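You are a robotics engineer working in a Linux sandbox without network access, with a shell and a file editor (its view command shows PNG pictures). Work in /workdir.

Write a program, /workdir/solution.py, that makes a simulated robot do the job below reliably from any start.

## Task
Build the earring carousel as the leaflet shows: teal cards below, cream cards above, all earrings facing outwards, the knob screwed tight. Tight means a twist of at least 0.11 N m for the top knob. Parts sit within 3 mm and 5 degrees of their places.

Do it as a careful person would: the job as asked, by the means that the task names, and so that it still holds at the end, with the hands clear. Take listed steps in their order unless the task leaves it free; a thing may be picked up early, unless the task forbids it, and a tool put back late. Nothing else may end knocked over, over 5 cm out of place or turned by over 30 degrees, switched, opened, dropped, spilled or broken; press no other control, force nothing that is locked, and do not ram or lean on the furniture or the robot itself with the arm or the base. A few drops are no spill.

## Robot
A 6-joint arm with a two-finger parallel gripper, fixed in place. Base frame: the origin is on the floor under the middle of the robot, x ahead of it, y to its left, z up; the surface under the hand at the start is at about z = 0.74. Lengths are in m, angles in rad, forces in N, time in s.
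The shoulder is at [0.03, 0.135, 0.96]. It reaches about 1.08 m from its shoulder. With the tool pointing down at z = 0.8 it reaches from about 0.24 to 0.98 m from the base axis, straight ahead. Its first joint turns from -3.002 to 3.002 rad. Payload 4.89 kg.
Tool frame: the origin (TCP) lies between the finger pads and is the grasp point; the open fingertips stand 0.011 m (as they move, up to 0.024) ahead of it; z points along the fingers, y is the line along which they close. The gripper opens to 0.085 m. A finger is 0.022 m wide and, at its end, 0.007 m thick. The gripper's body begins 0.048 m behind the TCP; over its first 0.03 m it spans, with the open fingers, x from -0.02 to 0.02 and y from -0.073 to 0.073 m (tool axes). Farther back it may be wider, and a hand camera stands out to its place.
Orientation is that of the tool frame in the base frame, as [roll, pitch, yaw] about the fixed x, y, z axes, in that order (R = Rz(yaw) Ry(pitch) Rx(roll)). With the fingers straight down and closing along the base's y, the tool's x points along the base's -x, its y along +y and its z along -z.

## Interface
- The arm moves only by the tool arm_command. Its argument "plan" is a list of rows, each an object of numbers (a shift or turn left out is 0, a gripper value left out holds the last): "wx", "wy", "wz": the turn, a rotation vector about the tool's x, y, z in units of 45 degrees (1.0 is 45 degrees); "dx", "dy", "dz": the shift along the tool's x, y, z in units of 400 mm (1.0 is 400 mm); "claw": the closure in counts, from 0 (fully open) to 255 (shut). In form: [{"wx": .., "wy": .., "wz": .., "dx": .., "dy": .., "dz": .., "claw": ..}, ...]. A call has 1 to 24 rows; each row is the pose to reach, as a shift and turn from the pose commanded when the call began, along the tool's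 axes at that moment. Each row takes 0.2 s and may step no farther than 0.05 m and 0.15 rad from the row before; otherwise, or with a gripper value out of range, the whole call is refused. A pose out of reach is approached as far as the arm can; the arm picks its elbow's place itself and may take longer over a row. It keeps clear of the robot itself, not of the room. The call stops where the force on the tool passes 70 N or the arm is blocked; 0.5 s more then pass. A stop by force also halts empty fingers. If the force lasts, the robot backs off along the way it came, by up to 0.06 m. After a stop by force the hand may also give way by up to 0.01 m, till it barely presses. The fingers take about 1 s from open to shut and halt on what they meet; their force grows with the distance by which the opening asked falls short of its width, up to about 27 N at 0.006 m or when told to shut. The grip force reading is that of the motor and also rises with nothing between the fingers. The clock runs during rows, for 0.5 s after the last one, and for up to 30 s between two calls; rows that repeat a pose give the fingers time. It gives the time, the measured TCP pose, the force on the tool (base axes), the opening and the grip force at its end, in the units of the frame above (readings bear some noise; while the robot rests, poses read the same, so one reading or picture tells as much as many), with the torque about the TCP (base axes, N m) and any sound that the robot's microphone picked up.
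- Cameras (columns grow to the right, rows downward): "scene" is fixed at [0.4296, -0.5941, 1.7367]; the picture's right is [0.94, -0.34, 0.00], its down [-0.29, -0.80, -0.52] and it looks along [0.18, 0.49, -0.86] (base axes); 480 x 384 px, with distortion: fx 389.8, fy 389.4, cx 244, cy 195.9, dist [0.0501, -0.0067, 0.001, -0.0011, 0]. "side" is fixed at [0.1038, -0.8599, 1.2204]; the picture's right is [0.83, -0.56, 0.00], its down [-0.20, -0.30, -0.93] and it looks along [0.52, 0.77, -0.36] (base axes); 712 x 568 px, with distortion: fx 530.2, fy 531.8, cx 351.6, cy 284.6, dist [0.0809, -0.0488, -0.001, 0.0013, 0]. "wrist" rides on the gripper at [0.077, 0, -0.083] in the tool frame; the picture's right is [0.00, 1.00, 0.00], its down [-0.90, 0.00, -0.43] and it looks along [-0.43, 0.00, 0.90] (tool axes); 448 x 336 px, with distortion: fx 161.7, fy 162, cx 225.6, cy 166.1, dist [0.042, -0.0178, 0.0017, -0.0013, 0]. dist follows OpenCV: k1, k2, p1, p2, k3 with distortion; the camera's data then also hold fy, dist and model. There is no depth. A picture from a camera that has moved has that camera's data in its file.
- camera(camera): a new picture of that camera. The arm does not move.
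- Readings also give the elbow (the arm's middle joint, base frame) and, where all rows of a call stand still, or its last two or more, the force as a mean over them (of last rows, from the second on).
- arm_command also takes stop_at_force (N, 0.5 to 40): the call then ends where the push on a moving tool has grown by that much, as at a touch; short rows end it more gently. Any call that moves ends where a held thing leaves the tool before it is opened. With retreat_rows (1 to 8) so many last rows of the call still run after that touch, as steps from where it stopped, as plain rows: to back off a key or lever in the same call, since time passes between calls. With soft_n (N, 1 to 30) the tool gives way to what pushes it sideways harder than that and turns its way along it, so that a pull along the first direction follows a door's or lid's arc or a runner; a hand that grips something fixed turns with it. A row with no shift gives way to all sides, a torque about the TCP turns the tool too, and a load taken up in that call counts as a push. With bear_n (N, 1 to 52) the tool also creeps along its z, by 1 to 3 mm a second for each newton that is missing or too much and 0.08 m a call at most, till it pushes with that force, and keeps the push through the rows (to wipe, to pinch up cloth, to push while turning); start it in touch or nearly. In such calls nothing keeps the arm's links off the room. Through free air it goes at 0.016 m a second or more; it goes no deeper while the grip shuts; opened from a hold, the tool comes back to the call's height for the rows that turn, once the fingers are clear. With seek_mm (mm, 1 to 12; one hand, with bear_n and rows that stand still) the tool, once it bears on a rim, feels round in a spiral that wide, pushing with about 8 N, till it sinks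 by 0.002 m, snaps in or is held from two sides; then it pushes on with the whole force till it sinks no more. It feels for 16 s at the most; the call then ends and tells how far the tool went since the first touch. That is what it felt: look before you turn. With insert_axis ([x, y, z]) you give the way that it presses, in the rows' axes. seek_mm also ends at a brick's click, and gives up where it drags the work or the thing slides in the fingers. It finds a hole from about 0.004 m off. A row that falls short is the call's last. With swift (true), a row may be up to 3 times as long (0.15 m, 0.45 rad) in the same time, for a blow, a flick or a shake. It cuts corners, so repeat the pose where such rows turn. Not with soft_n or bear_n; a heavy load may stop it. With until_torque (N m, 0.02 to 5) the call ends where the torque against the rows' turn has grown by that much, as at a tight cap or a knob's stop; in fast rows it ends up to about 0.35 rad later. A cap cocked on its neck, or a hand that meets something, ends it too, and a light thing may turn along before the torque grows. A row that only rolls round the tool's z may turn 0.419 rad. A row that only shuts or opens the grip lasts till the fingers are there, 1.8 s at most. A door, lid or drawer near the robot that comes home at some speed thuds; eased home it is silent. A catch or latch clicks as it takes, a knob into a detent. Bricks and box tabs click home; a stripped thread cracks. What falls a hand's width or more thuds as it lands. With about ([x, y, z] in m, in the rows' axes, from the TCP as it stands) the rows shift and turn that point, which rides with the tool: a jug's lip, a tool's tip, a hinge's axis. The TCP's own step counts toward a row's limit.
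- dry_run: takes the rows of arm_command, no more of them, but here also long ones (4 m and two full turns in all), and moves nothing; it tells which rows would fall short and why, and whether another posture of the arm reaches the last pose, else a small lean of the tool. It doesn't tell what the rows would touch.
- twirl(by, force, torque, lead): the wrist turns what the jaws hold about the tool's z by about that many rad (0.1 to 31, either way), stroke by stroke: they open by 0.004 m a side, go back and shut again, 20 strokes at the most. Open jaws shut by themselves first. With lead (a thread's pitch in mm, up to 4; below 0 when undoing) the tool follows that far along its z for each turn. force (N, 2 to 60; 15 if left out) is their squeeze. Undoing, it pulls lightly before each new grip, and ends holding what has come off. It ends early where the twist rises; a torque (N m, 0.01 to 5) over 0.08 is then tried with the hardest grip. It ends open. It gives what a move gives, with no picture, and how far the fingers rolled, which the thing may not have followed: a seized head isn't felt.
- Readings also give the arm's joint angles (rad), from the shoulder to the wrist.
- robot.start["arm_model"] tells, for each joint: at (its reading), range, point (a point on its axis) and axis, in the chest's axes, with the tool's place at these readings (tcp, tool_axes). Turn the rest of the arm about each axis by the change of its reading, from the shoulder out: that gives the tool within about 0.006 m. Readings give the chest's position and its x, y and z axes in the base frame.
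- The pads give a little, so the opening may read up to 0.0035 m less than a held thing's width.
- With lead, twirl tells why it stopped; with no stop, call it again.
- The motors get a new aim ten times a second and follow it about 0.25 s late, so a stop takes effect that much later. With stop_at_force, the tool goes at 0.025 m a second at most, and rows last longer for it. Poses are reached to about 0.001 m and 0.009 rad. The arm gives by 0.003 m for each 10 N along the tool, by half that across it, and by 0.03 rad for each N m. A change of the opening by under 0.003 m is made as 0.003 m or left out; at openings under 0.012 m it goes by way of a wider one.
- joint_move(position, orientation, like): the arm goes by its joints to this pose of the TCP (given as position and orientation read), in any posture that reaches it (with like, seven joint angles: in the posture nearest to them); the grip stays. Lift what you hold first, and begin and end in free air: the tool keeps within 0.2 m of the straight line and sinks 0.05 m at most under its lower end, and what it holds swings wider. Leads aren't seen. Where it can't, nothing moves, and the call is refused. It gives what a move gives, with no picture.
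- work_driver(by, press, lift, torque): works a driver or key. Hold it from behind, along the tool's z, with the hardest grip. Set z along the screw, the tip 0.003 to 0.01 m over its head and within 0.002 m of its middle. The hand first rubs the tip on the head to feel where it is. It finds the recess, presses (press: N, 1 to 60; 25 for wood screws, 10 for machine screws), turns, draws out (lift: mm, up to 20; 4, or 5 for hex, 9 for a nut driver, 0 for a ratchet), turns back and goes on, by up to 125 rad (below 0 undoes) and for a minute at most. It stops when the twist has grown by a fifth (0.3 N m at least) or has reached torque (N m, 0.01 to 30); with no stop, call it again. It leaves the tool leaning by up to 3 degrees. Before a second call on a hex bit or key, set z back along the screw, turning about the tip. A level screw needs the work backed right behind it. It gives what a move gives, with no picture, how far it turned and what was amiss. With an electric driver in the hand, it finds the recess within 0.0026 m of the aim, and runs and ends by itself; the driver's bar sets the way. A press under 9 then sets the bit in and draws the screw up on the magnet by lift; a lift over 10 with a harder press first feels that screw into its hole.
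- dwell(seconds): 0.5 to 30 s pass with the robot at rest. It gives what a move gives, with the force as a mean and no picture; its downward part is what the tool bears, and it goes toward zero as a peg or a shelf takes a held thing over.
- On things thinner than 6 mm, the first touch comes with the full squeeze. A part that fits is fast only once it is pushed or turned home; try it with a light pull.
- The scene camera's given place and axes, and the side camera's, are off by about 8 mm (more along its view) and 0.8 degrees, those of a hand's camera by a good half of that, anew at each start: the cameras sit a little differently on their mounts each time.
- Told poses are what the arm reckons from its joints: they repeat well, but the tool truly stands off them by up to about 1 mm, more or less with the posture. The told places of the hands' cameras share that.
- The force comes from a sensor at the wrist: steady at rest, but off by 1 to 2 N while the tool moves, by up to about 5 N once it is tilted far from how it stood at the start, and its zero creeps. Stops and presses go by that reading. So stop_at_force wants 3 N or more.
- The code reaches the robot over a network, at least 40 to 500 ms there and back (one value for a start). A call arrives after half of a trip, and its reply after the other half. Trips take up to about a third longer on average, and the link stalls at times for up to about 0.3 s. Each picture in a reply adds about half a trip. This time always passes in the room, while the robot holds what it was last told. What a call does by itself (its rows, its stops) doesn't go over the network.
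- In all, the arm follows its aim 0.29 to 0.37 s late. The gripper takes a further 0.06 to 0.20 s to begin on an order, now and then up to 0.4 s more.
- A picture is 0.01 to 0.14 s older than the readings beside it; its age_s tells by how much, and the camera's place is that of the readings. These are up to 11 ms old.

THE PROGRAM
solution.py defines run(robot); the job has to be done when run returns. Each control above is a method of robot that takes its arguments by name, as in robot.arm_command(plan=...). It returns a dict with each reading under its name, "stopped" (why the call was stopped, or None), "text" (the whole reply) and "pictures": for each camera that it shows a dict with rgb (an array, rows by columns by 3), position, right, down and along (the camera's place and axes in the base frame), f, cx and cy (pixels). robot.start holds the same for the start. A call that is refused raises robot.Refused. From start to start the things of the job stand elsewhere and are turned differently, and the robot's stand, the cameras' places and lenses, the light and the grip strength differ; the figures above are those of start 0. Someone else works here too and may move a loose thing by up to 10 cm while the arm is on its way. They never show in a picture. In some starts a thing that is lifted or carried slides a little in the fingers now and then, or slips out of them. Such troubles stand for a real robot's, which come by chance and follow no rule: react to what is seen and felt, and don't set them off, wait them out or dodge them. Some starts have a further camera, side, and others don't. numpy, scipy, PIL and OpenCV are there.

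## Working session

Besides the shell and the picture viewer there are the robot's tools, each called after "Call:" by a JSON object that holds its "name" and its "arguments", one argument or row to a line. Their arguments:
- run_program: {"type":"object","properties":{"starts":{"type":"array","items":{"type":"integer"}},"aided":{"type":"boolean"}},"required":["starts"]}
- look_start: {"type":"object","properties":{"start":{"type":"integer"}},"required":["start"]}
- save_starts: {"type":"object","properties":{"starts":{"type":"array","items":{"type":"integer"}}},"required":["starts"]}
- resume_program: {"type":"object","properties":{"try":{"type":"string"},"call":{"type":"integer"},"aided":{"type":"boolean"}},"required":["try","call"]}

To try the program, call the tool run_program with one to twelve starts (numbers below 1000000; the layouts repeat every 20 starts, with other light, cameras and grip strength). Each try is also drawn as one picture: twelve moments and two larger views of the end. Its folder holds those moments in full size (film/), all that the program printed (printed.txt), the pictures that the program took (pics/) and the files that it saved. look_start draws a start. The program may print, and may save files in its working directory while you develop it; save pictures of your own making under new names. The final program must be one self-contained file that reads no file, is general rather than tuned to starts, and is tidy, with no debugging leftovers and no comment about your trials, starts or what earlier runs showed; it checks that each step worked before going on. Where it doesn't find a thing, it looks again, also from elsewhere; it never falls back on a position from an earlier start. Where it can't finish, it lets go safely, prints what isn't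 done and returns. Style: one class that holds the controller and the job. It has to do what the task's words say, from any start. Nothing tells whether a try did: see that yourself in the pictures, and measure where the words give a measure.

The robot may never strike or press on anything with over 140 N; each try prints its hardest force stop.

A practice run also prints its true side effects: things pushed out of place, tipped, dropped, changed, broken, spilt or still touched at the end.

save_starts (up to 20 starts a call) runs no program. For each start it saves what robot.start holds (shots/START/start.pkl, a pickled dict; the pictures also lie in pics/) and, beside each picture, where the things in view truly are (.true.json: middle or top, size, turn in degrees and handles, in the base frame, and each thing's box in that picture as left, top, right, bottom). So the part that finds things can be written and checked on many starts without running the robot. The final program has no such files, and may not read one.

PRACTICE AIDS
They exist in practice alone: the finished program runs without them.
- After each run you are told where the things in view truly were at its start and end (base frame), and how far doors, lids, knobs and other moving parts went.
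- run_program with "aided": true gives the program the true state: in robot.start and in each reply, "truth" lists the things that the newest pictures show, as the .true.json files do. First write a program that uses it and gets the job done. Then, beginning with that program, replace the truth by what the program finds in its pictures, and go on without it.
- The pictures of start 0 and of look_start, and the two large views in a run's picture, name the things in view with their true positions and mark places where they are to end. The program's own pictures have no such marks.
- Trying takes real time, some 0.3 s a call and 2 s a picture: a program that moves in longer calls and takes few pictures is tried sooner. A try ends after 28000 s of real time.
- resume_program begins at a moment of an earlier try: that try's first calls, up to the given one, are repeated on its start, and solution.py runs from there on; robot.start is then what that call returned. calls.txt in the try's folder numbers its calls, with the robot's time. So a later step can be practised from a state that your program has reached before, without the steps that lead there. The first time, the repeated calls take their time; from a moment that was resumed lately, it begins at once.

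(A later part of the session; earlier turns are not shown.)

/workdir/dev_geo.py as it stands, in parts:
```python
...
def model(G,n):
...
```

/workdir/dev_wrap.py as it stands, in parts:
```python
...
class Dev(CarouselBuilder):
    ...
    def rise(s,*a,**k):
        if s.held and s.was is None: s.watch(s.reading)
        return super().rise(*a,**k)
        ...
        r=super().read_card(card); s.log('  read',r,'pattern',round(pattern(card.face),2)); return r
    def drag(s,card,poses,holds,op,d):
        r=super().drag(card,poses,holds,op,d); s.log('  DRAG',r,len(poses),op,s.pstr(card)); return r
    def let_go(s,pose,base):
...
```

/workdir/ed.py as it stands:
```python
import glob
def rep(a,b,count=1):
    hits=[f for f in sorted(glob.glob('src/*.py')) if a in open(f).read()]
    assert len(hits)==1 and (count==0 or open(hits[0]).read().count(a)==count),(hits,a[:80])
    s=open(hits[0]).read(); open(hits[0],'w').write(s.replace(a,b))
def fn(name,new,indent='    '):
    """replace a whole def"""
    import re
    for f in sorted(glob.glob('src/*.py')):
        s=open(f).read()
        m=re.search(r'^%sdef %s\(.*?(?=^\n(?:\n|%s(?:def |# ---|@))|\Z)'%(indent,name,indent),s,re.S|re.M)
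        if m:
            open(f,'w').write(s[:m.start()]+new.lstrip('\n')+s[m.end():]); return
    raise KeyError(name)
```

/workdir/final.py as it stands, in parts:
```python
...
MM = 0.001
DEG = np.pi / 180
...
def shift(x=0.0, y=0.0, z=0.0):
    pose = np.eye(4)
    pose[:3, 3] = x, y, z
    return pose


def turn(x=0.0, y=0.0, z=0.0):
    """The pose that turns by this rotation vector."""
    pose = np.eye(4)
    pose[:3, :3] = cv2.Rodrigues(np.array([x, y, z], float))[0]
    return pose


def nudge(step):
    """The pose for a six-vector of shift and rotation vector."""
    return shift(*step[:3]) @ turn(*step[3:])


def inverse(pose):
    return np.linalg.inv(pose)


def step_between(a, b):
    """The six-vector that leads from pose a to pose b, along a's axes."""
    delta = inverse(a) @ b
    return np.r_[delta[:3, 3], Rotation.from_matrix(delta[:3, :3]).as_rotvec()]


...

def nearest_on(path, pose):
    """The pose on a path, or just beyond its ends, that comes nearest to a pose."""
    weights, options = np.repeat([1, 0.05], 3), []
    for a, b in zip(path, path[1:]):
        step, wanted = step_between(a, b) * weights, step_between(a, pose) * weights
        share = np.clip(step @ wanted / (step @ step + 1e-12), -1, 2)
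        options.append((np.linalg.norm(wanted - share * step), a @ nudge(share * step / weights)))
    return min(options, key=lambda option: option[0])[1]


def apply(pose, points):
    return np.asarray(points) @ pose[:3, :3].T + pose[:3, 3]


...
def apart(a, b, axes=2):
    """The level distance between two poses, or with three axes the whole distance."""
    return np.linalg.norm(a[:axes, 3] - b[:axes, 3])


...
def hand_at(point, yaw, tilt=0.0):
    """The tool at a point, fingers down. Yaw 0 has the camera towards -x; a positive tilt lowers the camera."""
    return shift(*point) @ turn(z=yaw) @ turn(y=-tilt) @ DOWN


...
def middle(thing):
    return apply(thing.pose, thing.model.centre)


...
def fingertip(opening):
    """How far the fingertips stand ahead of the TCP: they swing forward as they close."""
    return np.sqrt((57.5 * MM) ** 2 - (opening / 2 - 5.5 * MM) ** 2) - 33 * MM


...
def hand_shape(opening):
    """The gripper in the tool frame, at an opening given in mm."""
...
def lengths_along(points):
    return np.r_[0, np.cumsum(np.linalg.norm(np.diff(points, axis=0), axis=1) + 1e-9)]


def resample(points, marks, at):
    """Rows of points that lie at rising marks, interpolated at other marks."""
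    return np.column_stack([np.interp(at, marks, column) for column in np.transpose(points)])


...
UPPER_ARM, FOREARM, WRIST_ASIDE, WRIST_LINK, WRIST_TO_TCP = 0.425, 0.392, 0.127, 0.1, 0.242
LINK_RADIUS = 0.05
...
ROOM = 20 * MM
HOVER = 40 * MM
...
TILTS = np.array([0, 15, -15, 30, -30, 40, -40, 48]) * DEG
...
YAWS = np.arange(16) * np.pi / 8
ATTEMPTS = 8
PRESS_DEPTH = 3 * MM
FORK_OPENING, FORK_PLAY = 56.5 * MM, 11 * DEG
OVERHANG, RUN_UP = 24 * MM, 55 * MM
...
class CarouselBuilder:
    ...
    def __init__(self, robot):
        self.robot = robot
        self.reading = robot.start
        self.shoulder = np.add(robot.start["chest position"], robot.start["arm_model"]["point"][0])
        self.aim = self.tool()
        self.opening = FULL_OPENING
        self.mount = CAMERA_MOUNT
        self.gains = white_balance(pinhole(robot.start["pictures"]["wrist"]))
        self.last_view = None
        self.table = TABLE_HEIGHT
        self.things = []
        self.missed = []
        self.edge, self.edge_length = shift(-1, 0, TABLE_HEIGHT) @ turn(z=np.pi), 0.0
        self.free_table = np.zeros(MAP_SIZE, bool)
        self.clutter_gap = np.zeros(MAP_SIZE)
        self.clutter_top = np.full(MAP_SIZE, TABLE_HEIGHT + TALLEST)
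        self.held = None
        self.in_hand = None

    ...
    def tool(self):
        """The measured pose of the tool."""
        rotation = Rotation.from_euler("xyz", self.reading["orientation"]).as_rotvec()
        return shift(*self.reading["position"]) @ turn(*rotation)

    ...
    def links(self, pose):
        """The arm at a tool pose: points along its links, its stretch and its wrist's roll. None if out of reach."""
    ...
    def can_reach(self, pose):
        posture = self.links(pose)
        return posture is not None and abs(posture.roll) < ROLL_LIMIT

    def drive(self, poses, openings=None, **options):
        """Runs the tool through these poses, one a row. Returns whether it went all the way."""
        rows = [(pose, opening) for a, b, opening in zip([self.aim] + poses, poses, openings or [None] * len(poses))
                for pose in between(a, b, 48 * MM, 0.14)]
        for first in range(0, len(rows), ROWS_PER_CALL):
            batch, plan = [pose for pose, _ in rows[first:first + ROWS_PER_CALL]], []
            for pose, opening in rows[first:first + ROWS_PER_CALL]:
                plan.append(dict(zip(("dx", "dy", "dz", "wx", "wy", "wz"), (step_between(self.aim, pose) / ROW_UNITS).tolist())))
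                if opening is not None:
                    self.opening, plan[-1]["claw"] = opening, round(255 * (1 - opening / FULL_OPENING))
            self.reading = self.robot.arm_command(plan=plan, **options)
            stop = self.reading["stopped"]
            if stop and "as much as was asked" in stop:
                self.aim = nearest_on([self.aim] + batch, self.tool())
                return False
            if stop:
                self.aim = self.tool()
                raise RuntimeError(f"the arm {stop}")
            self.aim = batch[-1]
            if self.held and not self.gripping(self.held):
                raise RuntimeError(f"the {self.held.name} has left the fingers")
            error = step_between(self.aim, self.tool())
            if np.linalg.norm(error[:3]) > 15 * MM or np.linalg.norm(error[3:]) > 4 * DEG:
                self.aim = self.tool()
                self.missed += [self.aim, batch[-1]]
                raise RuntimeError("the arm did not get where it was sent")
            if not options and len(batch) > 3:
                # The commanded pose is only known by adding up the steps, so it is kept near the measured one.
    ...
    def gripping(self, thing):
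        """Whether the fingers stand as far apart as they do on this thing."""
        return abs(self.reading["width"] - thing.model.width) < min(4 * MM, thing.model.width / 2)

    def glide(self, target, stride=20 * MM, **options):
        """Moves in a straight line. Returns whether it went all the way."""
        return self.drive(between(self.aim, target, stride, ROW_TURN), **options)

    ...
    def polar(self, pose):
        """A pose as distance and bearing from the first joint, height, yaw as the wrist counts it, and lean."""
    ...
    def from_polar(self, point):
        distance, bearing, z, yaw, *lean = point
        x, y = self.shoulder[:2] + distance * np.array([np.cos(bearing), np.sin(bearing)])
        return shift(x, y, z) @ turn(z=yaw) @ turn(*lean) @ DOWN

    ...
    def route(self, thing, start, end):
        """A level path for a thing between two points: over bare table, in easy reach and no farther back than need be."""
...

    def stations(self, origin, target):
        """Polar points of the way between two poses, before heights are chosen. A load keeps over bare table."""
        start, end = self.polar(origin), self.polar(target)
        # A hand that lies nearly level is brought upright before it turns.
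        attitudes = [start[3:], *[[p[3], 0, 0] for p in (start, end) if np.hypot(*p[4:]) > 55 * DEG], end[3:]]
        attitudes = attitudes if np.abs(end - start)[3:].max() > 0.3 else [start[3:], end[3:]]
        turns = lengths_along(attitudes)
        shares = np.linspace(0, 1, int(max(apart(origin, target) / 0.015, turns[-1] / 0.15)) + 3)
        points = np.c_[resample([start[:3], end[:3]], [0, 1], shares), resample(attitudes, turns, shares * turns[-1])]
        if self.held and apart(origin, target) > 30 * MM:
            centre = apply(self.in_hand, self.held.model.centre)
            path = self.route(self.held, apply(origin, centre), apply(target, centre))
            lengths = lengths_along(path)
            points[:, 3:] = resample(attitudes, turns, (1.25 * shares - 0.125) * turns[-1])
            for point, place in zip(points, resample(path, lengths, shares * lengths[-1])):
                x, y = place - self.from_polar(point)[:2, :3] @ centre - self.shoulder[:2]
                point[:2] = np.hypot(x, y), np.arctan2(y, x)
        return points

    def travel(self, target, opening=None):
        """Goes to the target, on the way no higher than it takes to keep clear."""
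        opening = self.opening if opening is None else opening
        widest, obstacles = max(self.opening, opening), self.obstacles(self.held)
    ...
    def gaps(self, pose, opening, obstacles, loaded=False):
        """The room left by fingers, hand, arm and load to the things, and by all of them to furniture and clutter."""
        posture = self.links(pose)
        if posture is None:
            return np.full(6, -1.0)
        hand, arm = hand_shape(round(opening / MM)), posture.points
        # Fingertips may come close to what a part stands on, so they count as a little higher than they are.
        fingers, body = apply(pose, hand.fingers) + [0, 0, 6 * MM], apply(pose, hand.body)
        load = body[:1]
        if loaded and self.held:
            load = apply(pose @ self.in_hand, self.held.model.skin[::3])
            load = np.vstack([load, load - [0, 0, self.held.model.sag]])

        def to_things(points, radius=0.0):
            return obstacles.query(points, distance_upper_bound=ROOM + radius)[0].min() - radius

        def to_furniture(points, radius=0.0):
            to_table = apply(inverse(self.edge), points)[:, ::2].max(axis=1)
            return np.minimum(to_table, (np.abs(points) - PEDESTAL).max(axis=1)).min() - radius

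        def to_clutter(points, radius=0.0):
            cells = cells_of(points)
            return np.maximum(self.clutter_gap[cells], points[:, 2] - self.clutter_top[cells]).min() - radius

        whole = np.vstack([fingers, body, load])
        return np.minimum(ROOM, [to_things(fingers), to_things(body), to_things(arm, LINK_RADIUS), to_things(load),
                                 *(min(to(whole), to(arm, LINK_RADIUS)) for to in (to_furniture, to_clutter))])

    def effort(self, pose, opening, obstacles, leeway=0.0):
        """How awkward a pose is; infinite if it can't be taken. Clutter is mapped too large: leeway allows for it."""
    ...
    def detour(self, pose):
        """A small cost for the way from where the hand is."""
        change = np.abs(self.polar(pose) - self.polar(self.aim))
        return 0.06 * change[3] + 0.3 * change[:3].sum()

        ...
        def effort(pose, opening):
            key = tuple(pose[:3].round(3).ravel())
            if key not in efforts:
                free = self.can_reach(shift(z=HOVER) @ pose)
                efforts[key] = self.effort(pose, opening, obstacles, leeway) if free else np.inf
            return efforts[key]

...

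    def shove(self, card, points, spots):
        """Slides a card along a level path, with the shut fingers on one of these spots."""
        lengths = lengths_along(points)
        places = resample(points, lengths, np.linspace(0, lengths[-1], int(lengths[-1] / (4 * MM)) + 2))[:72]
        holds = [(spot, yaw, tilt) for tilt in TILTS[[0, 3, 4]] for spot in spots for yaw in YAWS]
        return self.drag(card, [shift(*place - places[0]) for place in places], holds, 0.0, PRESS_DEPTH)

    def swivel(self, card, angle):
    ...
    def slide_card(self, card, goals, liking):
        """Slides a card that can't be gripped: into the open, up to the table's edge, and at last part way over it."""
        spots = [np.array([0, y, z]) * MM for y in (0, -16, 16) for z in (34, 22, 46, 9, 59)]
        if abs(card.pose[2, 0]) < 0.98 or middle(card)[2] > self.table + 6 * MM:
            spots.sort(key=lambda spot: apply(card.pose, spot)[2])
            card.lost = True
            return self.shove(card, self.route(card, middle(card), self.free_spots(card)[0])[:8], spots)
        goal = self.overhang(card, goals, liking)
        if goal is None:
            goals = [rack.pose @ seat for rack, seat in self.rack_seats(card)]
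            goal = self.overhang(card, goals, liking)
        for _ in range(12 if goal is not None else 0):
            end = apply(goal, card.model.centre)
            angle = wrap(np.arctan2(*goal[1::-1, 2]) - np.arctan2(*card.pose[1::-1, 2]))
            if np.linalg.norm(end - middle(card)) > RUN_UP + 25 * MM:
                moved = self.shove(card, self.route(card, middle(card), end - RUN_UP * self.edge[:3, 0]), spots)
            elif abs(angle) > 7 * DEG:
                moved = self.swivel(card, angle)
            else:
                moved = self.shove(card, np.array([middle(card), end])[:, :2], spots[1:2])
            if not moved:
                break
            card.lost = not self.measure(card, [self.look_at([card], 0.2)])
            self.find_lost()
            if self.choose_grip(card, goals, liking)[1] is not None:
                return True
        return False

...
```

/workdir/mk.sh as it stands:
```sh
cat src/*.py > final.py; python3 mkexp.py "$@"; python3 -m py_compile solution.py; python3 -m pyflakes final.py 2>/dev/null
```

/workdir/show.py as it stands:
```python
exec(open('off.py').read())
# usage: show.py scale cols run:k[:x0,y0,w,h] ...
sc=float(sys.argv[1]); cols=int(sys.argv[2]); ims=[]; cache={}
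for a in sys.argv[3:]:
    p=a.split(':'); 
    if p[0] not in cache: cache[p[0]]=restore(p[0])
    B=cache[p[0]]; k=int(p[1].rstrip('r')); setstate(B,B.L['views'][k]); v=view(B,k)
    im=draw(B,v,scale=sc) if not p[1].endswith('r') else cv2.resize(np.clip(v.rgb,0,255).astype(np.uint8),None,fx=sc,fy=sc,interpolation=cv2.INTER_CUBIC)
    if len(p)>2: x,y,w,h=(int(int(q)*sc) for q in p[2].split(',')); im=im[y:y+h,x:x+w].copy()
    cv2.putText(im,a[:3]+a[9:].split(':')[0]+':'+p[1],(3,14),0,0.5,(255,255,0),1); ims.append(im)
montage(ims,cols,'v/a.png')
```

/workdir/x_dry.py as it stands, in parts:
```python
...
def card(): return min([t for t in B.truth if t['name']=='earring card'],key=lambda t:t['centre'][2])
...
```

View /workdir/v/a.png

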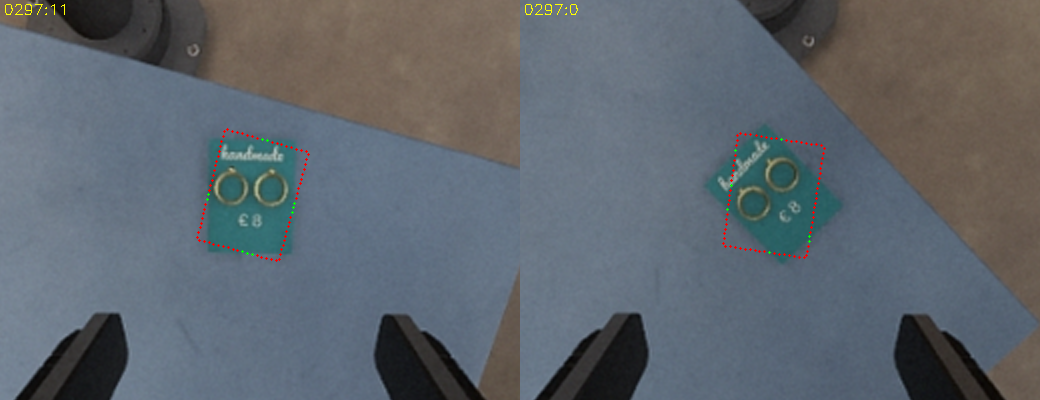

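```bash
cd /workdir && python3 - <<'E'
exec(open('ed.py').read())
rep('PRESS_DEPTH = 3 * MM\nFORK_OPENING, FORK_PLAY = 56.5 * MM, 11 * DEG','PRESS_DEPTH = 3 * MM')
fn('drag','''
    def drag(self, card, motions, spots):
        """Presses the shut fingers on a spot of a card and takes it through as many motions as there is room for.

        Returns whether any spot served.
        """
        obstacles, best = self.obstacles(card), (np.inf, [])
        for tilt, spot, yaw in product(TILTS[[0, 3, 4]], spots, YAWS + np.arctan2(*card.pose[1::-1, 2])):
            start = hand_at(apply(card.pose, spot) + [0, 0, MM], yaw, tilt) @ shift(np.sign(tilt) * 11 * MM, 0, -fingertip(0))
            path = [motion @ start for motion in motions]
            cost = 30 * np.linalg.norm(spot - spots[0]) + 4 * abs(tilt) + self.detour(start)
            if cost - len(path) / 2 < best[0] and self.can_reach(shift(z=HOVER) @ start):
                efforts = list(takewhile(np.isfinite, (self.effort(pose, 0.0, obstacles, 20 * MM) for pose in path[::3])))
                path = path[:3 * len(efforts)]
                if len(path) >= min(5, len(motions)):
                    best = min(best, (cost + np.mean(efforts) - len(path) / 2, path), key=lambda option: option[0])
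        path = best[1]
        if path:
            self.travel(shift(z=HOVER / 2) @ path[0], 0.0)
            self.glide(shift(z=self.table - apply(path[0], hand_shape(0).fingers)[:, 2].min()) @ path[0], 3 * MM, stop_at_force=3)
            level = shift(z=self.aim[2, 3] - path[0][2, 3] - PRESS_DEPTH)
            self.drive([level @ path[0]] * 2, stop_at_force=20)
            self.drive([level @ pose for pose in path], stop_at_force=9)
            card.pose = self.aim @ inverse(level @ path[0]) @ card.pose
            self.rise(HOVER, 8 * MM)
        return bool(path)
''')
fn('shove','''
    def shove(self, card, points, spots):
        """Slides a card along a level path."""
        lengths = lengths_along(points)
        places = resample(points, lengths, np.linspace(0, lengths[-1], int(lengths[-1] / (4 * MM)) + 2))[:72]
        return self.drag(card, [shift(*place - places[0]) for place in places], spots)
''')
fn('swivel','''
    def swivel(self, card, angle, spots):
        """Turns a flat card. It is kept sliding in small circles, so that it takes little twist."""
        centre, angles = middle(card), np.linspace(0, angle, int(abs(angle) / 0.03) + 5)
        circling = [10 * MM * np.array([np.cos(0.4 * k) - 1, np.sin(0.4 * k), 0]) for k in range(len(angles))]
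        return self.drag(card, [shift(*centre + aside) @ turn(z=a) @ shift(*-centre) for a, aside in zip(angles, circling)], spots)
''')
rep('moved = self.swivel(card, angle)','moved = self.swivel(card, angle, spots)')
rep('for z in (34, 22, 46, 9, 59)]','for z in (20, 34, 46, 9, 59)]')
rep('[:, :2], spots[1:2])','[:, :2], spots[:1])')
fn('stations','''
    def stations(self, origin, target):
        """Polar points of the way between two poses, before heights are chosen. A load keeps over bare table."""
        start, end = self.polar(origin), self.polar(target)
        turning = np.linalg.norm((end - start)[3:])
        for point in start, end:
            # A hand that lies nearly level is only tipped on the spot.
            if np.hypot(*point[4:]) > 55 * DEG and turning > 0.3 and apart(origin, target) > MM:
                via = self.from_polar(point * [1, 1, 1, 1, 0.3, 0.3])
                return np.vstack([self.stations(origin, via), self.stations(via, target)])
        shares = np.linspace(0, 1, int(max(apart(origin, target) / 0.015, turning / 0.15)) + 3)
        points = resample([start, end], [0, 1], shares)
        if self.held and apart(origin, target) > 30 * MM:
            centre = apply(self.in_hand, self.held.model.centre)
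            path = self.route(self.held, apply(origin, centre), apply(target, centre))
            lengths = lengths_along(path)
            points[:, 3:] = resample([start[3:], end[3:]], [0.1, 0.9], shares)
            for point, place in zip(points, resample(path, lengths, shares * lengths[-1])):
                x, y = place - self.from_polar(point)[:2, :3] @ centre - self.shoulder[:2]
                point[:2] = np.hypot(x, y), np.arctan2(y, x)
        return points
''')
rep('''        """The room left by fingers, hand, arm and load to the things, and by all of them to furniture and clutter."""
        posture = self.links(pose)
        if posture is None:
            return np.full(6, -1.0)
        hand, arm = hand_shape(round(opening / MM)), posture.points
''','''        """Margins at a pose: of reach, of fingers, hand, arm and load to the things, of all to furniture and clutter."""
        posture, hand = self.links(pose), hand_shape(round(opening / MM))
        arm = posture.points if posture else apply(pose, [[0, 0, -WRIST_TO_TCP]])
''')
rep('''        return np.minimum(ROOM, [to_things(fingers), to_things(body), to_things(arm, LINK_RADIUS), to_things(load),
                                 *(min(to(whole), to(arm, LINK_RADIUS)) for to in (to_furniture, to_clutter))])''',
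'''        return np.minimum(ROOM, [1 if posture else -1,
                                 to_things(fingers), to_things(body), to_things(arm, LINK_RADIUS), to_things(load),
                                 *(min(to(whole), to(arm, LINK_RADIUS)) for to in (to_furniture, to_clutter))])''')
rep('''            self.aim = batch[-1]
            if self.held and not self.gripping(self.held):''','''            trail, self.aim = [self.aim] + batch, batch[-1]
            if self.held and not self.gripping(self.held):''')
rep('''                self.aim = self.tool()
                self.missed += [self.aim, batch[-1]]
                raise RuntimeError("the arm did not get where it was sent")
''','''                self.aim = self.tool()
                if retrace:
                    self.missed += [self.aim, batch[-1]]
                    self.drive(trail[np.argmin([distance(self.aim, pose) for pose in trail])::-1], retrace=False)
                raise RuntimeError("the arm did not get where it was sent")
''')
rep('''    def drive(self, poses, openings=None, **options):
        """Runs the tool through these poses, one a row. Returns whether it went all the way."""''','''    def drive(self, poses, openings=None, retrace=True, **options):
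        """Runs the tool through these poses, one a row. Returns whether it went all the way without a touch."""''')
rep('''def nearest_on(path, pose):
    """The pose on a path, or just beyond its ends, that comes nearest to a pose."""
    weights, options = np.repeat([1, 0.05], 3), []
    for a, b in zip(path, path[1:]):
        step, wanted = step_between(a, b) * weights, step_between(a, pose) * weights
        share = np.clip(step @ wanted / (step @ step + 1e-12), -1, 2)
        options.append((np.linalg.norm(wanted - share * step), a @ nudge(share * step / weights)))
    return min(options, key=lambda option: option[0])[1]
''','''def separation(a, b):
    """How far two poses differ, a radian counting as 50 mm."""
    return np.linalg.norm(step_between(a, b) * np.repeat([1, 50 * MM], 3))


def nearest_on(path, pose):
    """The pose on a path, or just beyond it, that comes nearest to a pose."""
    a, b = min(zip(path, path[1:]), key=lambda ends: separation(ends[0], pose) + separation(ends[1], pose))
    return min((a @ nudge(share * step_between(a, b)) for share in np.linspace(-1, 2, 61)),
               key=lambda option: separation(option, pose))
''')
rep('[distance(self.aim, pose) for pose in trail]','[separation(self.aim, pose) for pose in trail]')
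E
sed -i 's/def drag(s,card,poses,holds,op,d):/def drag(s,card,poses,holds):/; s/super().drag(card,poses,holds,op,d)/super().drag(card,poses,holds)/; s/len(poses),op,/len(poses),/' dev_wrap.py && sh mk.sh "dict(steps=1,limit=130)" 020_start0:27:3 020_start4:39:4 027_start7:3:4 020_start8:44:6 020_start6:22:3 020_start11:76:13 >/dev/null
```

```text
(no output)
```

Call:
{"name": "resume_program", "arguments": {
  "try": "027_start7",
  "call": 168,
  "aided": true
}}

```text
start 7: the program ran to its end; ended at 516 s after 40 calls; force stops 0; side effects: none; picture: runs/030_start7/film.png
truly, at the start (base frame, m): carousel foot middle [0.448, -0.451, 0.842], turned -22.0 degrees; bearing ring middle [0.634, -0.566, 0.745], turned -15.0 degrees; spacer tube middle [0.526, -0.125, 0.767], turned 50.0 degrees; large tier middle [0.599, -0.327, 0.76], turned 135.0 degrees; earring card middle [0.909, -0.282, 0.782], turned -137.0 degrees; earring card middle [0.759, -0.42, 0.782], turned -137.0 degrees; earring card middle [0.375, -0.733, 0.782], turned -136.0 degrees; earring card middle [0.326, -0.78, 0.782], turned -136.0 degrees; small tier middle [0.242, -0.567, 0.775], turned -41.0 degrees; earring card middle [0.859, -0.328, 0.782], turned -137.0 degrees; earring card middle [0.709, -0.466, 0.782], turned -137.0 degrees; earring card middle [0.424, -0.685, 0.782], turned -136.0 degrees; earring card middle [0.229, -0.875, 0.782], turned -136.0 degrees; top knob middle [0.234, -0.961, 0.749], turned -102.0 degrees; earring card middle [0.809, -0.374, 0.782], turned -137.0 degrees; card rack middle [0.81, -0.375, 0.751], turned -137.0 degrees
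truly, at the end (base frame, m): carousel foot middle [0.448, -0.451, 0.842], turned -22.0 degrees; spacer tube middle [0.526, -0.125, 0.767], turned 50.0 degrees; large tier middle [0.448, -0.451, 0.786], turned 134.0 degrees; earring card middle [0.406, -0.407, 0.806], turned -136.0 degrees; earring card middle [0.405, -0.493, 0.806], turned -46.0 degrees; earring card middle [0.375, -0.733, 0.782], turned -136.0 degrees; earring card middle [0.326, -0.78, 0.782], turned -136.0 degrees; small tier middle [0.242, -0.567, 0.775], turned -41.0 degrees; earring card middle [0.859, -0.328, 0.782], turned -137.0 degrees; earring card middle [0.709, -0.466, 0.782], turned -137.0 degrees; earring card middle [0.424, -0.685, 0.782], turned -136.0 degrees; earring card middle [0.229, -0.875, 0.782], turned -136.0 degrees; top knob middle [0.234, -0.961, 0.749], turned -102.0 degrees; card rack middle [0.328, -0.782, 0.751], turned -136.0 degrees; earring card middle [0.278, -0.828, 0.782], turned -136.0 degrees; leaflet middle [0.61, -0.853, 0.873], turned -145.0 degrees
The carousel is built.
```

```bash
cd /workdir; sed 's/  */ /g' runs/030_start7/log.txt | grep -v search | head -50 | cut -c1-170
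```

```text
[0 399s] STEP 4 teal card 2
[1 407s] STOP [3] row 8: the force on the tool changed by a [0.6116, 0.0748, 0.7666] [0.1, 0.6, 0.8] 0.0 
[7 430s] DRAG True 72 at [587.2 60.1 1. ] lean 90 x_up 1.00 top 135 base None err [ 1.2 0.1 -0.5] yaw 7.2 tilt 90
[9 432s] measure teal card v [0] True 78/78 move [-0. 6.3 1.5 13.8 -0. 0. ] err [-0.5 -0.8 -0.5] yaw 21.0 tilt 90
[10 437s] STOP [3] row 8: the force on the tool changed by a [0.5973, 0.0517, 0.7679] [0.2, -0.2, 0.6] 0.0 
[14 446s] DRAG True 13 at [576.4 49.2 1. ] lean 90 x_up 1.00 top 135 base None err [-0.6 -0.8 -0.5] yaw 19.2 tilt 90
[16 448s] measure teal card v [1] True 79/79 move [-0. 1.5 0.2 1.7 -0. 0. ] err [-0.4 -0.3 -0.5] yaw 20.9 tilt 90
[17 451s] STOP [3] row 8: the force on the tool changed by a [0.5874, 0.0401, 0.7678] [-0.9, -0.5, 1.1] 0.0 
[21 461s] DRAG True 14 at [568.2 100.3 1. ] lean 90 x_up 1.00 top 137 base None err [-0.8 0.3 -0.5] yaw 21.9 tilt 90
[23 463s] measure teal card v [2] True 78/78 move [-0. -0.7 -0.4 -0.7 0. -0. ] err [-0.7 -0.2 -0.5] yaw 21.2 tilt 90
[23 463s] PICK teal card tilt 0 gyaw 90.0 roll 1.6 span 0.59 gaps [20. 20. 20. 20. 20. 9.6 20. ]
[29 479s] picked w 0.002 err [ 0.3 -0.4 -1.5] yaw -0.0 tilt 90
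[29 479s] ENTER roll -0.2 gaps [20. 20. 13.9 20. 20. 20. 20. ] held err [ 0.3 -0.4 -1.5] yaw -0.0 tilt 90
[30 479s] SLIDE teal card world [ 0.1 0.6 -0. ] tilt 90.0 -> 53.0 at [0.567, 0.114, 1.083] after 15.6 w 0.002
[31 492s] SLIDE teal card world [-0.4 -0.6 -0.3] tilt 53.0 -> 11.0 at [0.33, -0.345, 0.835] after 21.2 w 0.002
[32 498s] SLIDE teal card world [-0.2 -0.3 -6.1] tilt 11.0 -> 1.0 at [0.405, -0.492, 0.829] after 24.0 w 0.002
[33 501s] measure large tier v [3] True 61/63 move [ 1.6 -0.8 0. 0. 0. -0. ] err [ 0.2 -1.5 0.5] yaw -0.4 tilt 0
[35 506s] entered [0.8 1.6] h 5.7 F [1.9, 0.6, -0.1]
[35 506s] STOP [5] row 3: the force on the tool changed by a [0.4119, -0.4982, 0.8565] [1.5, 0.4, 1.0] 0.002 
[36 507s] let go at 4.3 F [1.5, 0.4, 1.0]
[40 515s] measure foot v [4] True 119/158 move [-0.3 0.5 0. 0. 0. -0.3] err [-0.7 0.6 0. ] yaw 0.0 tilt 0
[40 515s] seated teal card 38/38 move [ 0.1 1.3 -0.1 -0.3 0.8 -0.2] err [0.2 2.8 0.5] yaw -0.6 tilt 2
[40 515s] read True pattern 0.42
[40 515s] PRINT The carousel is built.
[40 515s] real 154 cpu 21 pics 5
```

```bash
cd /workdir && sed -i 's/np.linspace(-1, 2, 61)/np.linspace(-1, 2, 151)/' src/a_geom.py && sh mk.sh "dict(steps=1,limit=130)" 020_start0:27:3 020_start4:39:4 027_start7:3:4 020_start8:44:6 020_start6:22:3 020_start11:76:13 >/dev/null
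cat > lr.sh <<'E'
# usage: lr.sh runprefix [n]  - condensed log
for d in runs/$1*; do echo "== $d"; sed 's/  */ /g' $d/log.txt | grep -v -e ' search ' -e 'STOP \[[35]\]' -e 'SLIDE.*tilt.*[0-9][0-9]\.0' | head -${2:-45} | cut -c1-${3:-150}; done
E
```

```text
(no output)
```

Call:
{"name": "resume_program", "arguments": {
  "try": "020_start8",
  "call": 166,
  "aided": true
}}

```text
start 8: the program ran to its end; ended at 800 s after 131 calls; force stops 0; side effects: ec teal1 is still touched; picture: runs/031_start8/film.png
truly, at the start (base frame, m): carousel foot middle [0.64, -0.178, 0.842], turned 119.0 degrees; bearing ring middle [0.758, 0.367, 0.745], turned 171.0 degrees; spacer tube middle [0.776, 0.04, 0.767], turned -51.0 degrees; large tier middle [0.646, 0.202, 0.76], turned 46.0 degrees; earring card middle [0.891, 0.217, 0.782], turned -97.0 degrees; earring card middle [0.864, 0.015, 0.782], turned -97.0 degrees; earring card middle [0.873, -0.331, 0.782], turned -104.0 degrees; earring card middle [0.857, -0.397, 0.782], turned -104.0 degrees; small tier middle [0.686, -0.381, 0.775], turned 51.0 degrees; earring card middle [0.882, 0.15, 0.782], turned -97.0 degrees; earring card middle [0.856, -0.053, 0.782], turned -97.0 degrees; earring card middle [0.889, -0.265, 0.782], turned -104.0 degrees; earring card middle [0.824, -0.529, 0.782], turned -104.0 degrees; top knob middle [0.793, -0.146, 0.749], turned -80.0 degrees
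truly, at the end (base frame, m): carousel foot middle [0.64, -0.178, 0.842], turned 119.0 degrees; spacer tube middle [0.776, 0.04, 0.767], turned -51.0 degrees; large tier middle [0.639, -0.178, 0.786], turned 46.0 degrees; earring card middle [0.682, -0.135, 0.806], turned 136.0 degrees; earring card middle [0.172, 0.753, 1.115], turned 77.0 degrees; earring card middle [0.596, -0.135, 0.806], turned -134.0 degrees; earring card middle [0.597, -0.221, 0.806], turned -44.0 degrees; small tier middle [0.686, -0.381, 0.775], turned 50.0 degrees; earring card middle [0.882, 0.15, 0.782], turned -97.0 degrees; earring card middle [0.856, -0.053, 0.782], turned -97.0 degrees; earring card middle [0.889, -0.265, 0.782], turned -104.0 degrees; earring card middle [0.824, -0.529, 0.782], turned -104.0 degrees; top knob middle [0.793, -0.146, 0.749], turned -80.0 degrees
elf.robot.camera(camera="wrist")["pictures"]["wrist"])
                   ~~~~~~~~~~~~~~~~~^^^^^^^^^^^^^^^^
  File "solution.py", line 1890, in call
    if s.n>EXP.get('limit',700): raise SystemExit('call limit')
                                 ^^^^^^^^^^^^^^^^^^^^^^^^^^^^^^
SystemExit: call limit
```

Call:
{"name": "resume_program", "arguments": {
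  "try": "020_start11",
  "call": 281,
  "aided": true
}}

```text
start 11: the program ran to its end; ended at 986 s after 83 calls; force stops 0; side effects: none; picture: runs/032_start11/film.png
truly, at the start (base frame, m): carousel foot middle [0.532, -0.056, 0.842], turned 172.0 degrees; bearing ring middle [0.886, 0.09, 0.745], turned 169.0 degrees; spacer tube middle [0.885, 0.333, 0.767], turned 95.0 degrees; large tier middle [0.509, 0.149, 0.76], turned 127.0 degrees; earring card middle [0.717, 0.298, 0.782], turned -93.0 degrees; earring card middle [0.708, 0.094, 0.782], turned -93.0 degrees; earring card middle [0.692, -0.143, 0.782], turned -81.0 degrees; earring card middle [0.703, -0.211, 0.782], turned -81.0 degrees; small tier middle [0.493, -0.291, 0.775], turned 84.0 degrees; earring card middle [0.714, 0.23, 0.782], turned -93.0 degrees; earring card middle [0.705, 0.026, 0.782], turned -93.0 degrees; earring card middle [0.681, -0.076, 0.782], turned -81.0 degrees; earring card middle [0.725, -0.345, 0.782], turned -81.0 degrees; top knob middle [0.58, -0.431, 0.749], turned -57.0 degrees; earring card middle [0.711, 0.162, 0.782], turned -93.0 degrees; card rack middle [0.713, 0.162, 0.751], turned -93.0 degrees
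truly, at the end (base frame, m): carousel foot middle [0.532, -0.056, 0.842], turned 172.0 degrees; bearing ring middle [0.532, -0.056, 0.761], turned 115.0 degrees; spacer tube middle [0.531, -0.056, 0.834], turned 92.0 degrees; large tier middle [0.531, -0.056, 0.786], turned 115.0 degrees; earring card middle [0.586, -0.03, 0.806], turned 115.0 degrees; earring card middle [0.506, -0.001, 0.806], turned -155.0 degrees; earring card middle [0.556, -0.111, 0.806], turned 25.0 degrees; earring card middle [0.476, -0.081, 0.806], turned -65.0 degrees; small tier middle [0.532, -0.056, 0.896], turned 114.0 degrees; earring card middle [0.493, -0.074, 0.901], turned -66.0 degrees; earring card middle [0.57, -0.039, 0.901], turned 114.0 degrees; earring card middle [0.515, -0.023, 0.901], turned 24.0 degrees; earring card middle [0.549, -0.095, 0.901], turned 24.0 degrees; top knob middle [0.532, -0.056, 0.941], turned -48.0 degrees; card rack middle [0.704, -0.21, 0.751], turned -81.0 degrees; earring card middle [0.713, -0.278, 0.782], turned -81.0 degrees
Setback at cream card 4: there is no clear way to take the cream card.
Setback at cream card 4: there is no clear way to take the cream card.
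Setback at cream card 4: there is no clear way to take the cream card.
Setback at cream card 4: there is no clear way to take the cream card.
Setback at cream card 4: there is no clear way to take the cream card.
Setback at cream card 4: there is no clear way to take the cream card.
Setback at cream card 4: there is no clear way to take the cream card.
Setback at cream card 4: there is no clear way to take the cream card.
Not done: cream card 4
```

```bash
cd /workdir; sh lr.sh 031; sh lr.sh 032
```

```text
== runs/031_start8
[0 377s] STEP 6 teal card 4
[2 382s] LOST ['teal card'] v 0
[4 388s] LOCATED teal card at [916.2 -71.2 5.3] lean 95 x_up -0.99 top 12 base None err [ 0.2 -0.2 1.2] yaw -24.7 tilt 84
[12 427s] DRAG True 72 at [ 780.6 -289.5 5.3] lean 95 x_up -0.99 top 12 base None err [-108.4 -24.5 -36.8] yaw 0.3 tilt 1
[14 429s] measure teal card v [2] False 0/77 move [ 0. -0. 0. 0. -0. 0.] err [-108.4 -24.5 -36.8] yaw 0.3 tilt 1
[18 439s] LOCATED teal card at [918.1 -71.4 1. ] lean 90 x_up -1.00 top 8 base None err [ 0.1 1.6 -3.1] yaw -42.2 tilt 84
[25 471s] DRAG True 72 at [ 780.7 -290.8 1. ] lean 90 x_up -1.00 top 8 base None err [-108.3 -25.8 -41.1] yaw -19.2 tilt 1
[27 474s] measure teal card v [5] False 0/78 move [-0. -0. 0. -0. -0. 0.] err [-108.3 -25.8 -41.1] yaw -19.2 tilt 1
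[31 483s] LOCATED teal card at [921.2 -74.3 1. ] lean 90 x_up -1.00 top 8 base None err [ 0.2 0.7 -1.1] yaw 41.4 tilt 90
[38 518s] DRAG True 72 at [ 782.7 -302.7 1. ] lean 90 x_up -1.00 top 8 base None err [-2.3 -8.7 -1.1] yaw 29.4 tilt 90
[40 520s] measure teal card v [8] True 77/77 move [ -0. 2.3 5.8 -11.3 -0. 0. ] err [ 1.5 0.9 -1.1] yaw 40.8 tilt 90
[47 553s] DRAG True 72 at [ 673.3 -515.6 1. ] lean 90 x_up -1.00 top 19 base None err [-0.7 -1.6 -1.1] yaw 41.8 tilt 90
[49 555s] measure teal card v [9] True 78/78 move [-0. 1.2 2. 0.3 0. -0. ] err [ 0.8 0. -1.1] yaw 41.5 tilt 90
[56 587s] DRAG True 72 at [ 459. -338.8 1. ] lean 90 x_up -1.00 top 19 base None err [-2. 4.2 -1.1] yaw 43.5 tilt 90
[58 589s] measure teal card v [10] True 78/78 move [-0. -2.8 1.4 2.6 0. -0. ] err [ 0.8 0.5 -1.1] yaw 40.9 tilt 90
[64 612s] DRAG True 36 at [ 386.3 -224.9 1. ] lean 90 x_up -1.00 top 17 base None err [ 0.3 0.1 -1.1] yaw 41.9 tilt 90
[66 614s] measure teal card v [11] True 78/78 move [ 0. -0.6 0.6 0. 0. -0. ] err [ 1. -0.3 -1.1] yaw 41.9 tilt 90
[71 648s] STOP [9] row 24: the force on the tool changed by [0.3773, -0.2327, 0.7682] [0.9, 0.2, 6.6] 0.0 
[73 656s] DRAG True 100 at [ 367.6 -222.2 1. ] lean 90 x_up -1.00 top 132 base None err [-0.4 1.8 -1.1] yaw 41.3 tilt 90
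[75 658s] measure teal card v [12] True 78/78 move [ 0. 0. -2.4 0.2 0. -0. ] err [ 1.3 0.1 -1.1] yaw 41.1 tilt 90
[78 673s] STOP [9] row 3: the force on the tool changed by a [0.379, -0.234, 0.7682] [-0.1, -0.4, 0.5] 0.0 
[80 676s] DRAG True 33 at [ 369.3 -223.9 1. ] lean 90 x_up -1.00 top 132 base None err [ 1.3 -1.9 -1.1] yaw 40.1 tilt 90
[82 678s] measure teal card v [13] True 78/78 move [ 0. -1.7 2.1 -1. -0. 0. ] err [ 0.7 0.4 -1.1] yaw 41.1 tilt 90
[88 700s] DRAG True 32 at [ 368.6 -223.2 1. ] lean 90 x_up -1.00 top -180 base None err [-0.4 1.8 -1.1] yaw 42.5 tilt 90
[90 703s] measure teal card v [14] True 79/79 move [ 0. 1.9 -0.3 0.6 0. -0. ] err [-0.1 0.2 -1.1] yaw 41.9 tilt 90
[95 714s] DRAG True 11 at [ 331.3 -225. 1. ] lean 90 x_up -1.00 top 179 base None err [-0.7 0. -1.1] yaw 41.9 tilt 90
[97 717s] measure teal card v [15] True 78/78 move [ 0. -0.5 -2.1 0.1 0. -0. ] err [ 1.3 0.5 -1.1] yaw 41.8 tilt 90
[97 717s] PICK teal card tilt 0 gyaw -90.0 roll 1.6 span 0.41 gaps [20. 20. 20. 20. 20. 7.9 20. ]
[103 735s] picked w 0.0022 err [1.1 0.4 0.9] yaw -12.8 tilt 90
[103 735s] ENTER roll 2.2 gaps [20. 20. 17.4 20. 20. 20. 20. ] held err [1.1 0.4 0.9] yaw -12.8 tilt 90
[106 743s] measure large tier v [16] True 116/180 move [ 0.7 -0.2 0. 0. 0. 0.1] err [ 0.7 -0.5 -0.1] yaw 0.1 tilt 0
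[111 750s] measure large tier v [17] False 57/163 move [-0.3 -0.8 0. 0. 0. 0.3] err [ 1.3 0.1 -0.1] yaw 0.1 tilt 0
[113 754s] spot foot 0.0 err [ 0.3 0.1 -0.6] yaw 0.0 tilt 0
[115 758s] spot foot 0.0 err [ 0.3 0.1 -0.6] yaw 0.0 tilt 0
[131 800s] Traceback (most recent call last):
 File "solution.py", line 1983, in run
 try: exec(EXP.get('code','B.build()'),{**globals(),'B':B})
 ~~~~^^^^^^^^^^^^^^^^^^^^^^^^^^^^^^^^^^^^^^^^^^^^^^^^^
 File "<string>", line 1, in <module>
 File "solution.py", line 1840, in build
 while steps and self.persist(*steps[0]):
 ~~~~~~~~~~~~^^^^^^^^^^^
 File "solution.py", line 1958, in persist
 s.log('STEP',s.step,name); r=super().persist(name,step)
 ~~~~~~~~~~~~~~~^^^^^^^^^^^
== runs/032_start11
[0 804s] STEP 13 cream card 4
[2 806s] LOST ['cream card'] v 0
[31 885s] LOCATED cream card at [681.5 -76.3 42. ] lean 0 x_up 0.00 top 0 base rack err [ 1.5 -0.3 -0.1] yaw 0.3 tilt 1
[33 896s] measure rack v [15] True 39/39 move [ 0.7 -1.4 0. 0. 0. -0.3] err [-0.5 0.6 0.4] yaw 0.0 tilt 0
[33 896s] seated cream card 24/29 move [-0. 0.4 0.1 -0.1 -0.2 0. ] err [ 1.2 1. -0.1] yaw -0.0 tilt 1
[35 901s] measure rack v [16] True 75/75 move [-1.4 1.1 0. 0. 0. 0.3] err [ 1. -0.3 0.4] yaw 0.0 tilt 0
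[35 901s] seated cream card 27/36 move [-0.1 0.7 0. -0.1 -1.1 -0.1] err [ 2.4 -1.3 -0.1] yaw 0.5 tilt 1
[35 901s] read True pattern 0.1
[35 901s] PICK cream card tilt 15 gyaw -90.0 roll 1.2 span 0.51 gaps [20. 20. 20. 20. 20. 20. 20.]
[37 904s] measure rack v [17] True 73/73 move [ 0.5 -0.1 0. 0. 0. -0.1] err [ 0.5 -0.3 0.4] yaw 0.0 tilt 0
[41 911s] picked w 0.0019 err [ 1.9 -1.3 -0.2] yaw 0.4 tilt 0
[41 911s] ENTER roll -0.9 gaps [20. 5.6 13.5 20. 20. 20. 20. ] held err [ 1.9 -1.3 -0.2] yaw 0.4 tilt 0
[43 916s] measure small tier v [18] True 46/105 move [ 0. 1.5 0. 0. 0. -0.2] err [-0.8 0.4 -0.1] yaw -0.6 tilt 0
[45 920s] entered [ 1.5 -0. ] h 6.0 F [0.0, 0.6, 0.2]
[46 922s] let go at 0.2 F [0.1, 0.6, 0.1]
[50 929s] measure foot v [19] False 95/198 move [-0.8 3.1 0. 0. 0. -1.4] err [-0.2 -1. -0.6] yaw 0.0 tilt 0
[52 934s] measure foot v [20] False 72/195 move [0.8 2.3 0. 0. 0. 3.1] err [-0.2 -1. -0.6] yaw 0.0 tilt 0
[52 934s] seated cream card 25/25 move [-0.1 0.8 0.4 -0. -3. -0.1] err [ 0.3 2.4 -0.1] yaw 0.4 tilt 3
[55 944s] measure foot v [21] True 93/140 move [-0.6 1. 0. 0. 0. 0.3] err [-0.8 -0.1 -0.6] yaw 0.0 tilt 0
[55 944s] seated cream card 23/38 move [ 0.1 -0.5 -0.2 0.1 1.3 -0. ] err [-0.5 3.3 -0.1] yaw 0.8 tilt 3
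[55 944s] read True pattern 0.1
[55 944s] PRINT Setback at cream card 4: there is no clear way to take the cream card.
[59 950s] measure foot v [22] False 90/163 move [-0.5 0. 0. 0. 0. 0.2] err [-0.8 -0.1 -0.6] yaw 0.0 tilt 0
[59 950s] seated cream card 25/38 move [ 0.1 -0.8 -0.2 0.1 1.1 -0.1] err [-0.5 3.3 -0.1] yaw 0.8 tilt 3
[59 950s] read True pattern 0.1
[59 950s] PRINT Setback at cream card 4: there is no clear way to take the cream card.
[63 956s] measure foot v [23] False 91/173 move [-0.2 -0.1 0. 0. 0. -0.1] err [-0.8 -0.1 -0.6] yaw 0.0 tilt 0
[63 956s] seated cream card 23/38 move [ 0.1 -0.5 -0.2 0.1 1.4 -0. ] err [-0.5 3.3 -0.1] yaw 0.8 tilt 3
[63 956s] read True pattern 0.1
[63 956s] PRINT Setback at cream card 4: there is no clear way to take the cream card.
[67 962s] measure foot v [24] False 97/183 move [-0.2 -0.4 0. 0. 0. 0.4] err [-0.8 -0.1 -0.6] yaw 0.0 tilt 0
[67 962s] seated cream card 24/38 move [ 0.1 -0.8 -0.3 -0. 1.5 -0.1] err [-0.5 3.3 -0.1] yaw 0.8 tilt 3
[67 962s] read True pattern 0.1
[67 962s] PRINT Setback at cream card 4: there is no clear way to take the cream card.
[71 968s] measure foot v [25] False 96/181 move [-0.1 -0.3 0. 0. 0. 0.3] err [-0.8 -0.1 -0.6] yaw 0.0 tilt 0
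[71 968s] seated cream card 25/38 move [ 0.1 -0.6 -0.2 0.1 1.6 -0.1] err [-0.5 3.3 -0.1] yaw 0.8 tilt 3
[71 968s] read True pattern 0.1
[71 968s] PRINT Setback at cream card 4: there is no clear way to take the cream card.
[75 974s] measure foot v [26] False 96/165 move [-0.1 0.1 0. 0. 0. -0.4] err [-0.8 -0.1 -0.6] yaw 0.0 tilt 0
[75 974s] seated cream card 25/38 move [ 0.1 -0.8 -0.2 -0. 1.3 -0.1] err [-0.5 3.3 -0.1] yaw 0.8 tilt 3
[75 974s] read True pattern 0.1
[75 974s] PRINT Setback at cream card 4: there is no clear way to take the cream card.
[79 980s] measure foot v [27] False 92/169 move [-0.3 -0.1 0. 0. 0. 0.2] err [-0.8 -0.1 -0.6] yaw 0.0 tilt 0
[79 980s] seated cream card 25/38 move [ 0.1 -0.8 -0.2 0.1 1.3 -0.1] err [-0.5 3.3 -0.1] yaw 0.8 tilt 3
[79 980s] read True pattern 0.1
```

```bash
cd /workdir; for d in runs/020_start{2,9,11}; do grep ' read ' $d/log.txt | awk '{printf "%s ", $NF}'; echo; done; python3 show.py 2 3 032_start11:15:100,40,260,200 032_start11:16:100,40,260,200 032_start11:20:100,40,260,200 032_start11:21:100,40,260,200 031_start8:16:60,40,330,250  031_start8:17:60,40,330,250; sh lr.sh 031 200 | sed -n '33,40p'; grep STOP runs/031_start8/log.txt | tail -3 | cut -c1-200
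```

```text
0.4 0.4 0.34 0.34 0.35 0.35 0.36 0.36 0.18 0.18 0.18 0.18 0.17 0.17 0.18 0.18 
0.36 0.36 0.35 0.35 0.4 0.4 0.39 0.39 0.19 0.19 0.18 0.18 0.17 0.17 0.19 0.19 
0.32 0.32 0.3 0.3 0.32 0.32 0.31 0.31 0.16 0.16 0.19 0.19 0.16 0.16 0.14 
[111 750s] measure large tier v [17] False 57/163 move [-0.3 -0.8 0. 0. 0. 0.3] err [ 1.3 0.1 -0.1] yaw 0.1 tilt 0
[113 754s] spot foot 0.0 err [ 0.3 0.1 -0.6] yaw 0.0 tilt 0
[115 758s] spot foot 0.0 err [ 0.3 0.1 -0.6] yaw 0.0 tilt 0
[131 800s] Traceback (most recent call last):
 File "solution.py", line 1983, in run
 try: exec(EXP.get('code','B.build()'),{**globals(),'B':B})
 ~~~~^^^^^^^^^^^^^^^^^^^^^^^^^^^^^^^^^^^^^^^^^^^^^^^^^
 File "<string>", line 1, in <module>
[83 687s]    STOP [3] row 8: the force on the tool changed by a [0.3781, -0.2314, 0.7683] [-0.8, -0.9, 1.2] 0.0 
[91 706s]    STOP [3] row 8: the force on the tool changed by a [0.3823, -0.2245, 0.7683] [0.1, 0.0, 2.4] 0.0 
[107 745s]    STOP [3] row 7: the force on the tool changed by a [0.6885, -0.2114, 0.8624] [-2.5, -2.2, 2.8] 0.0022 
```

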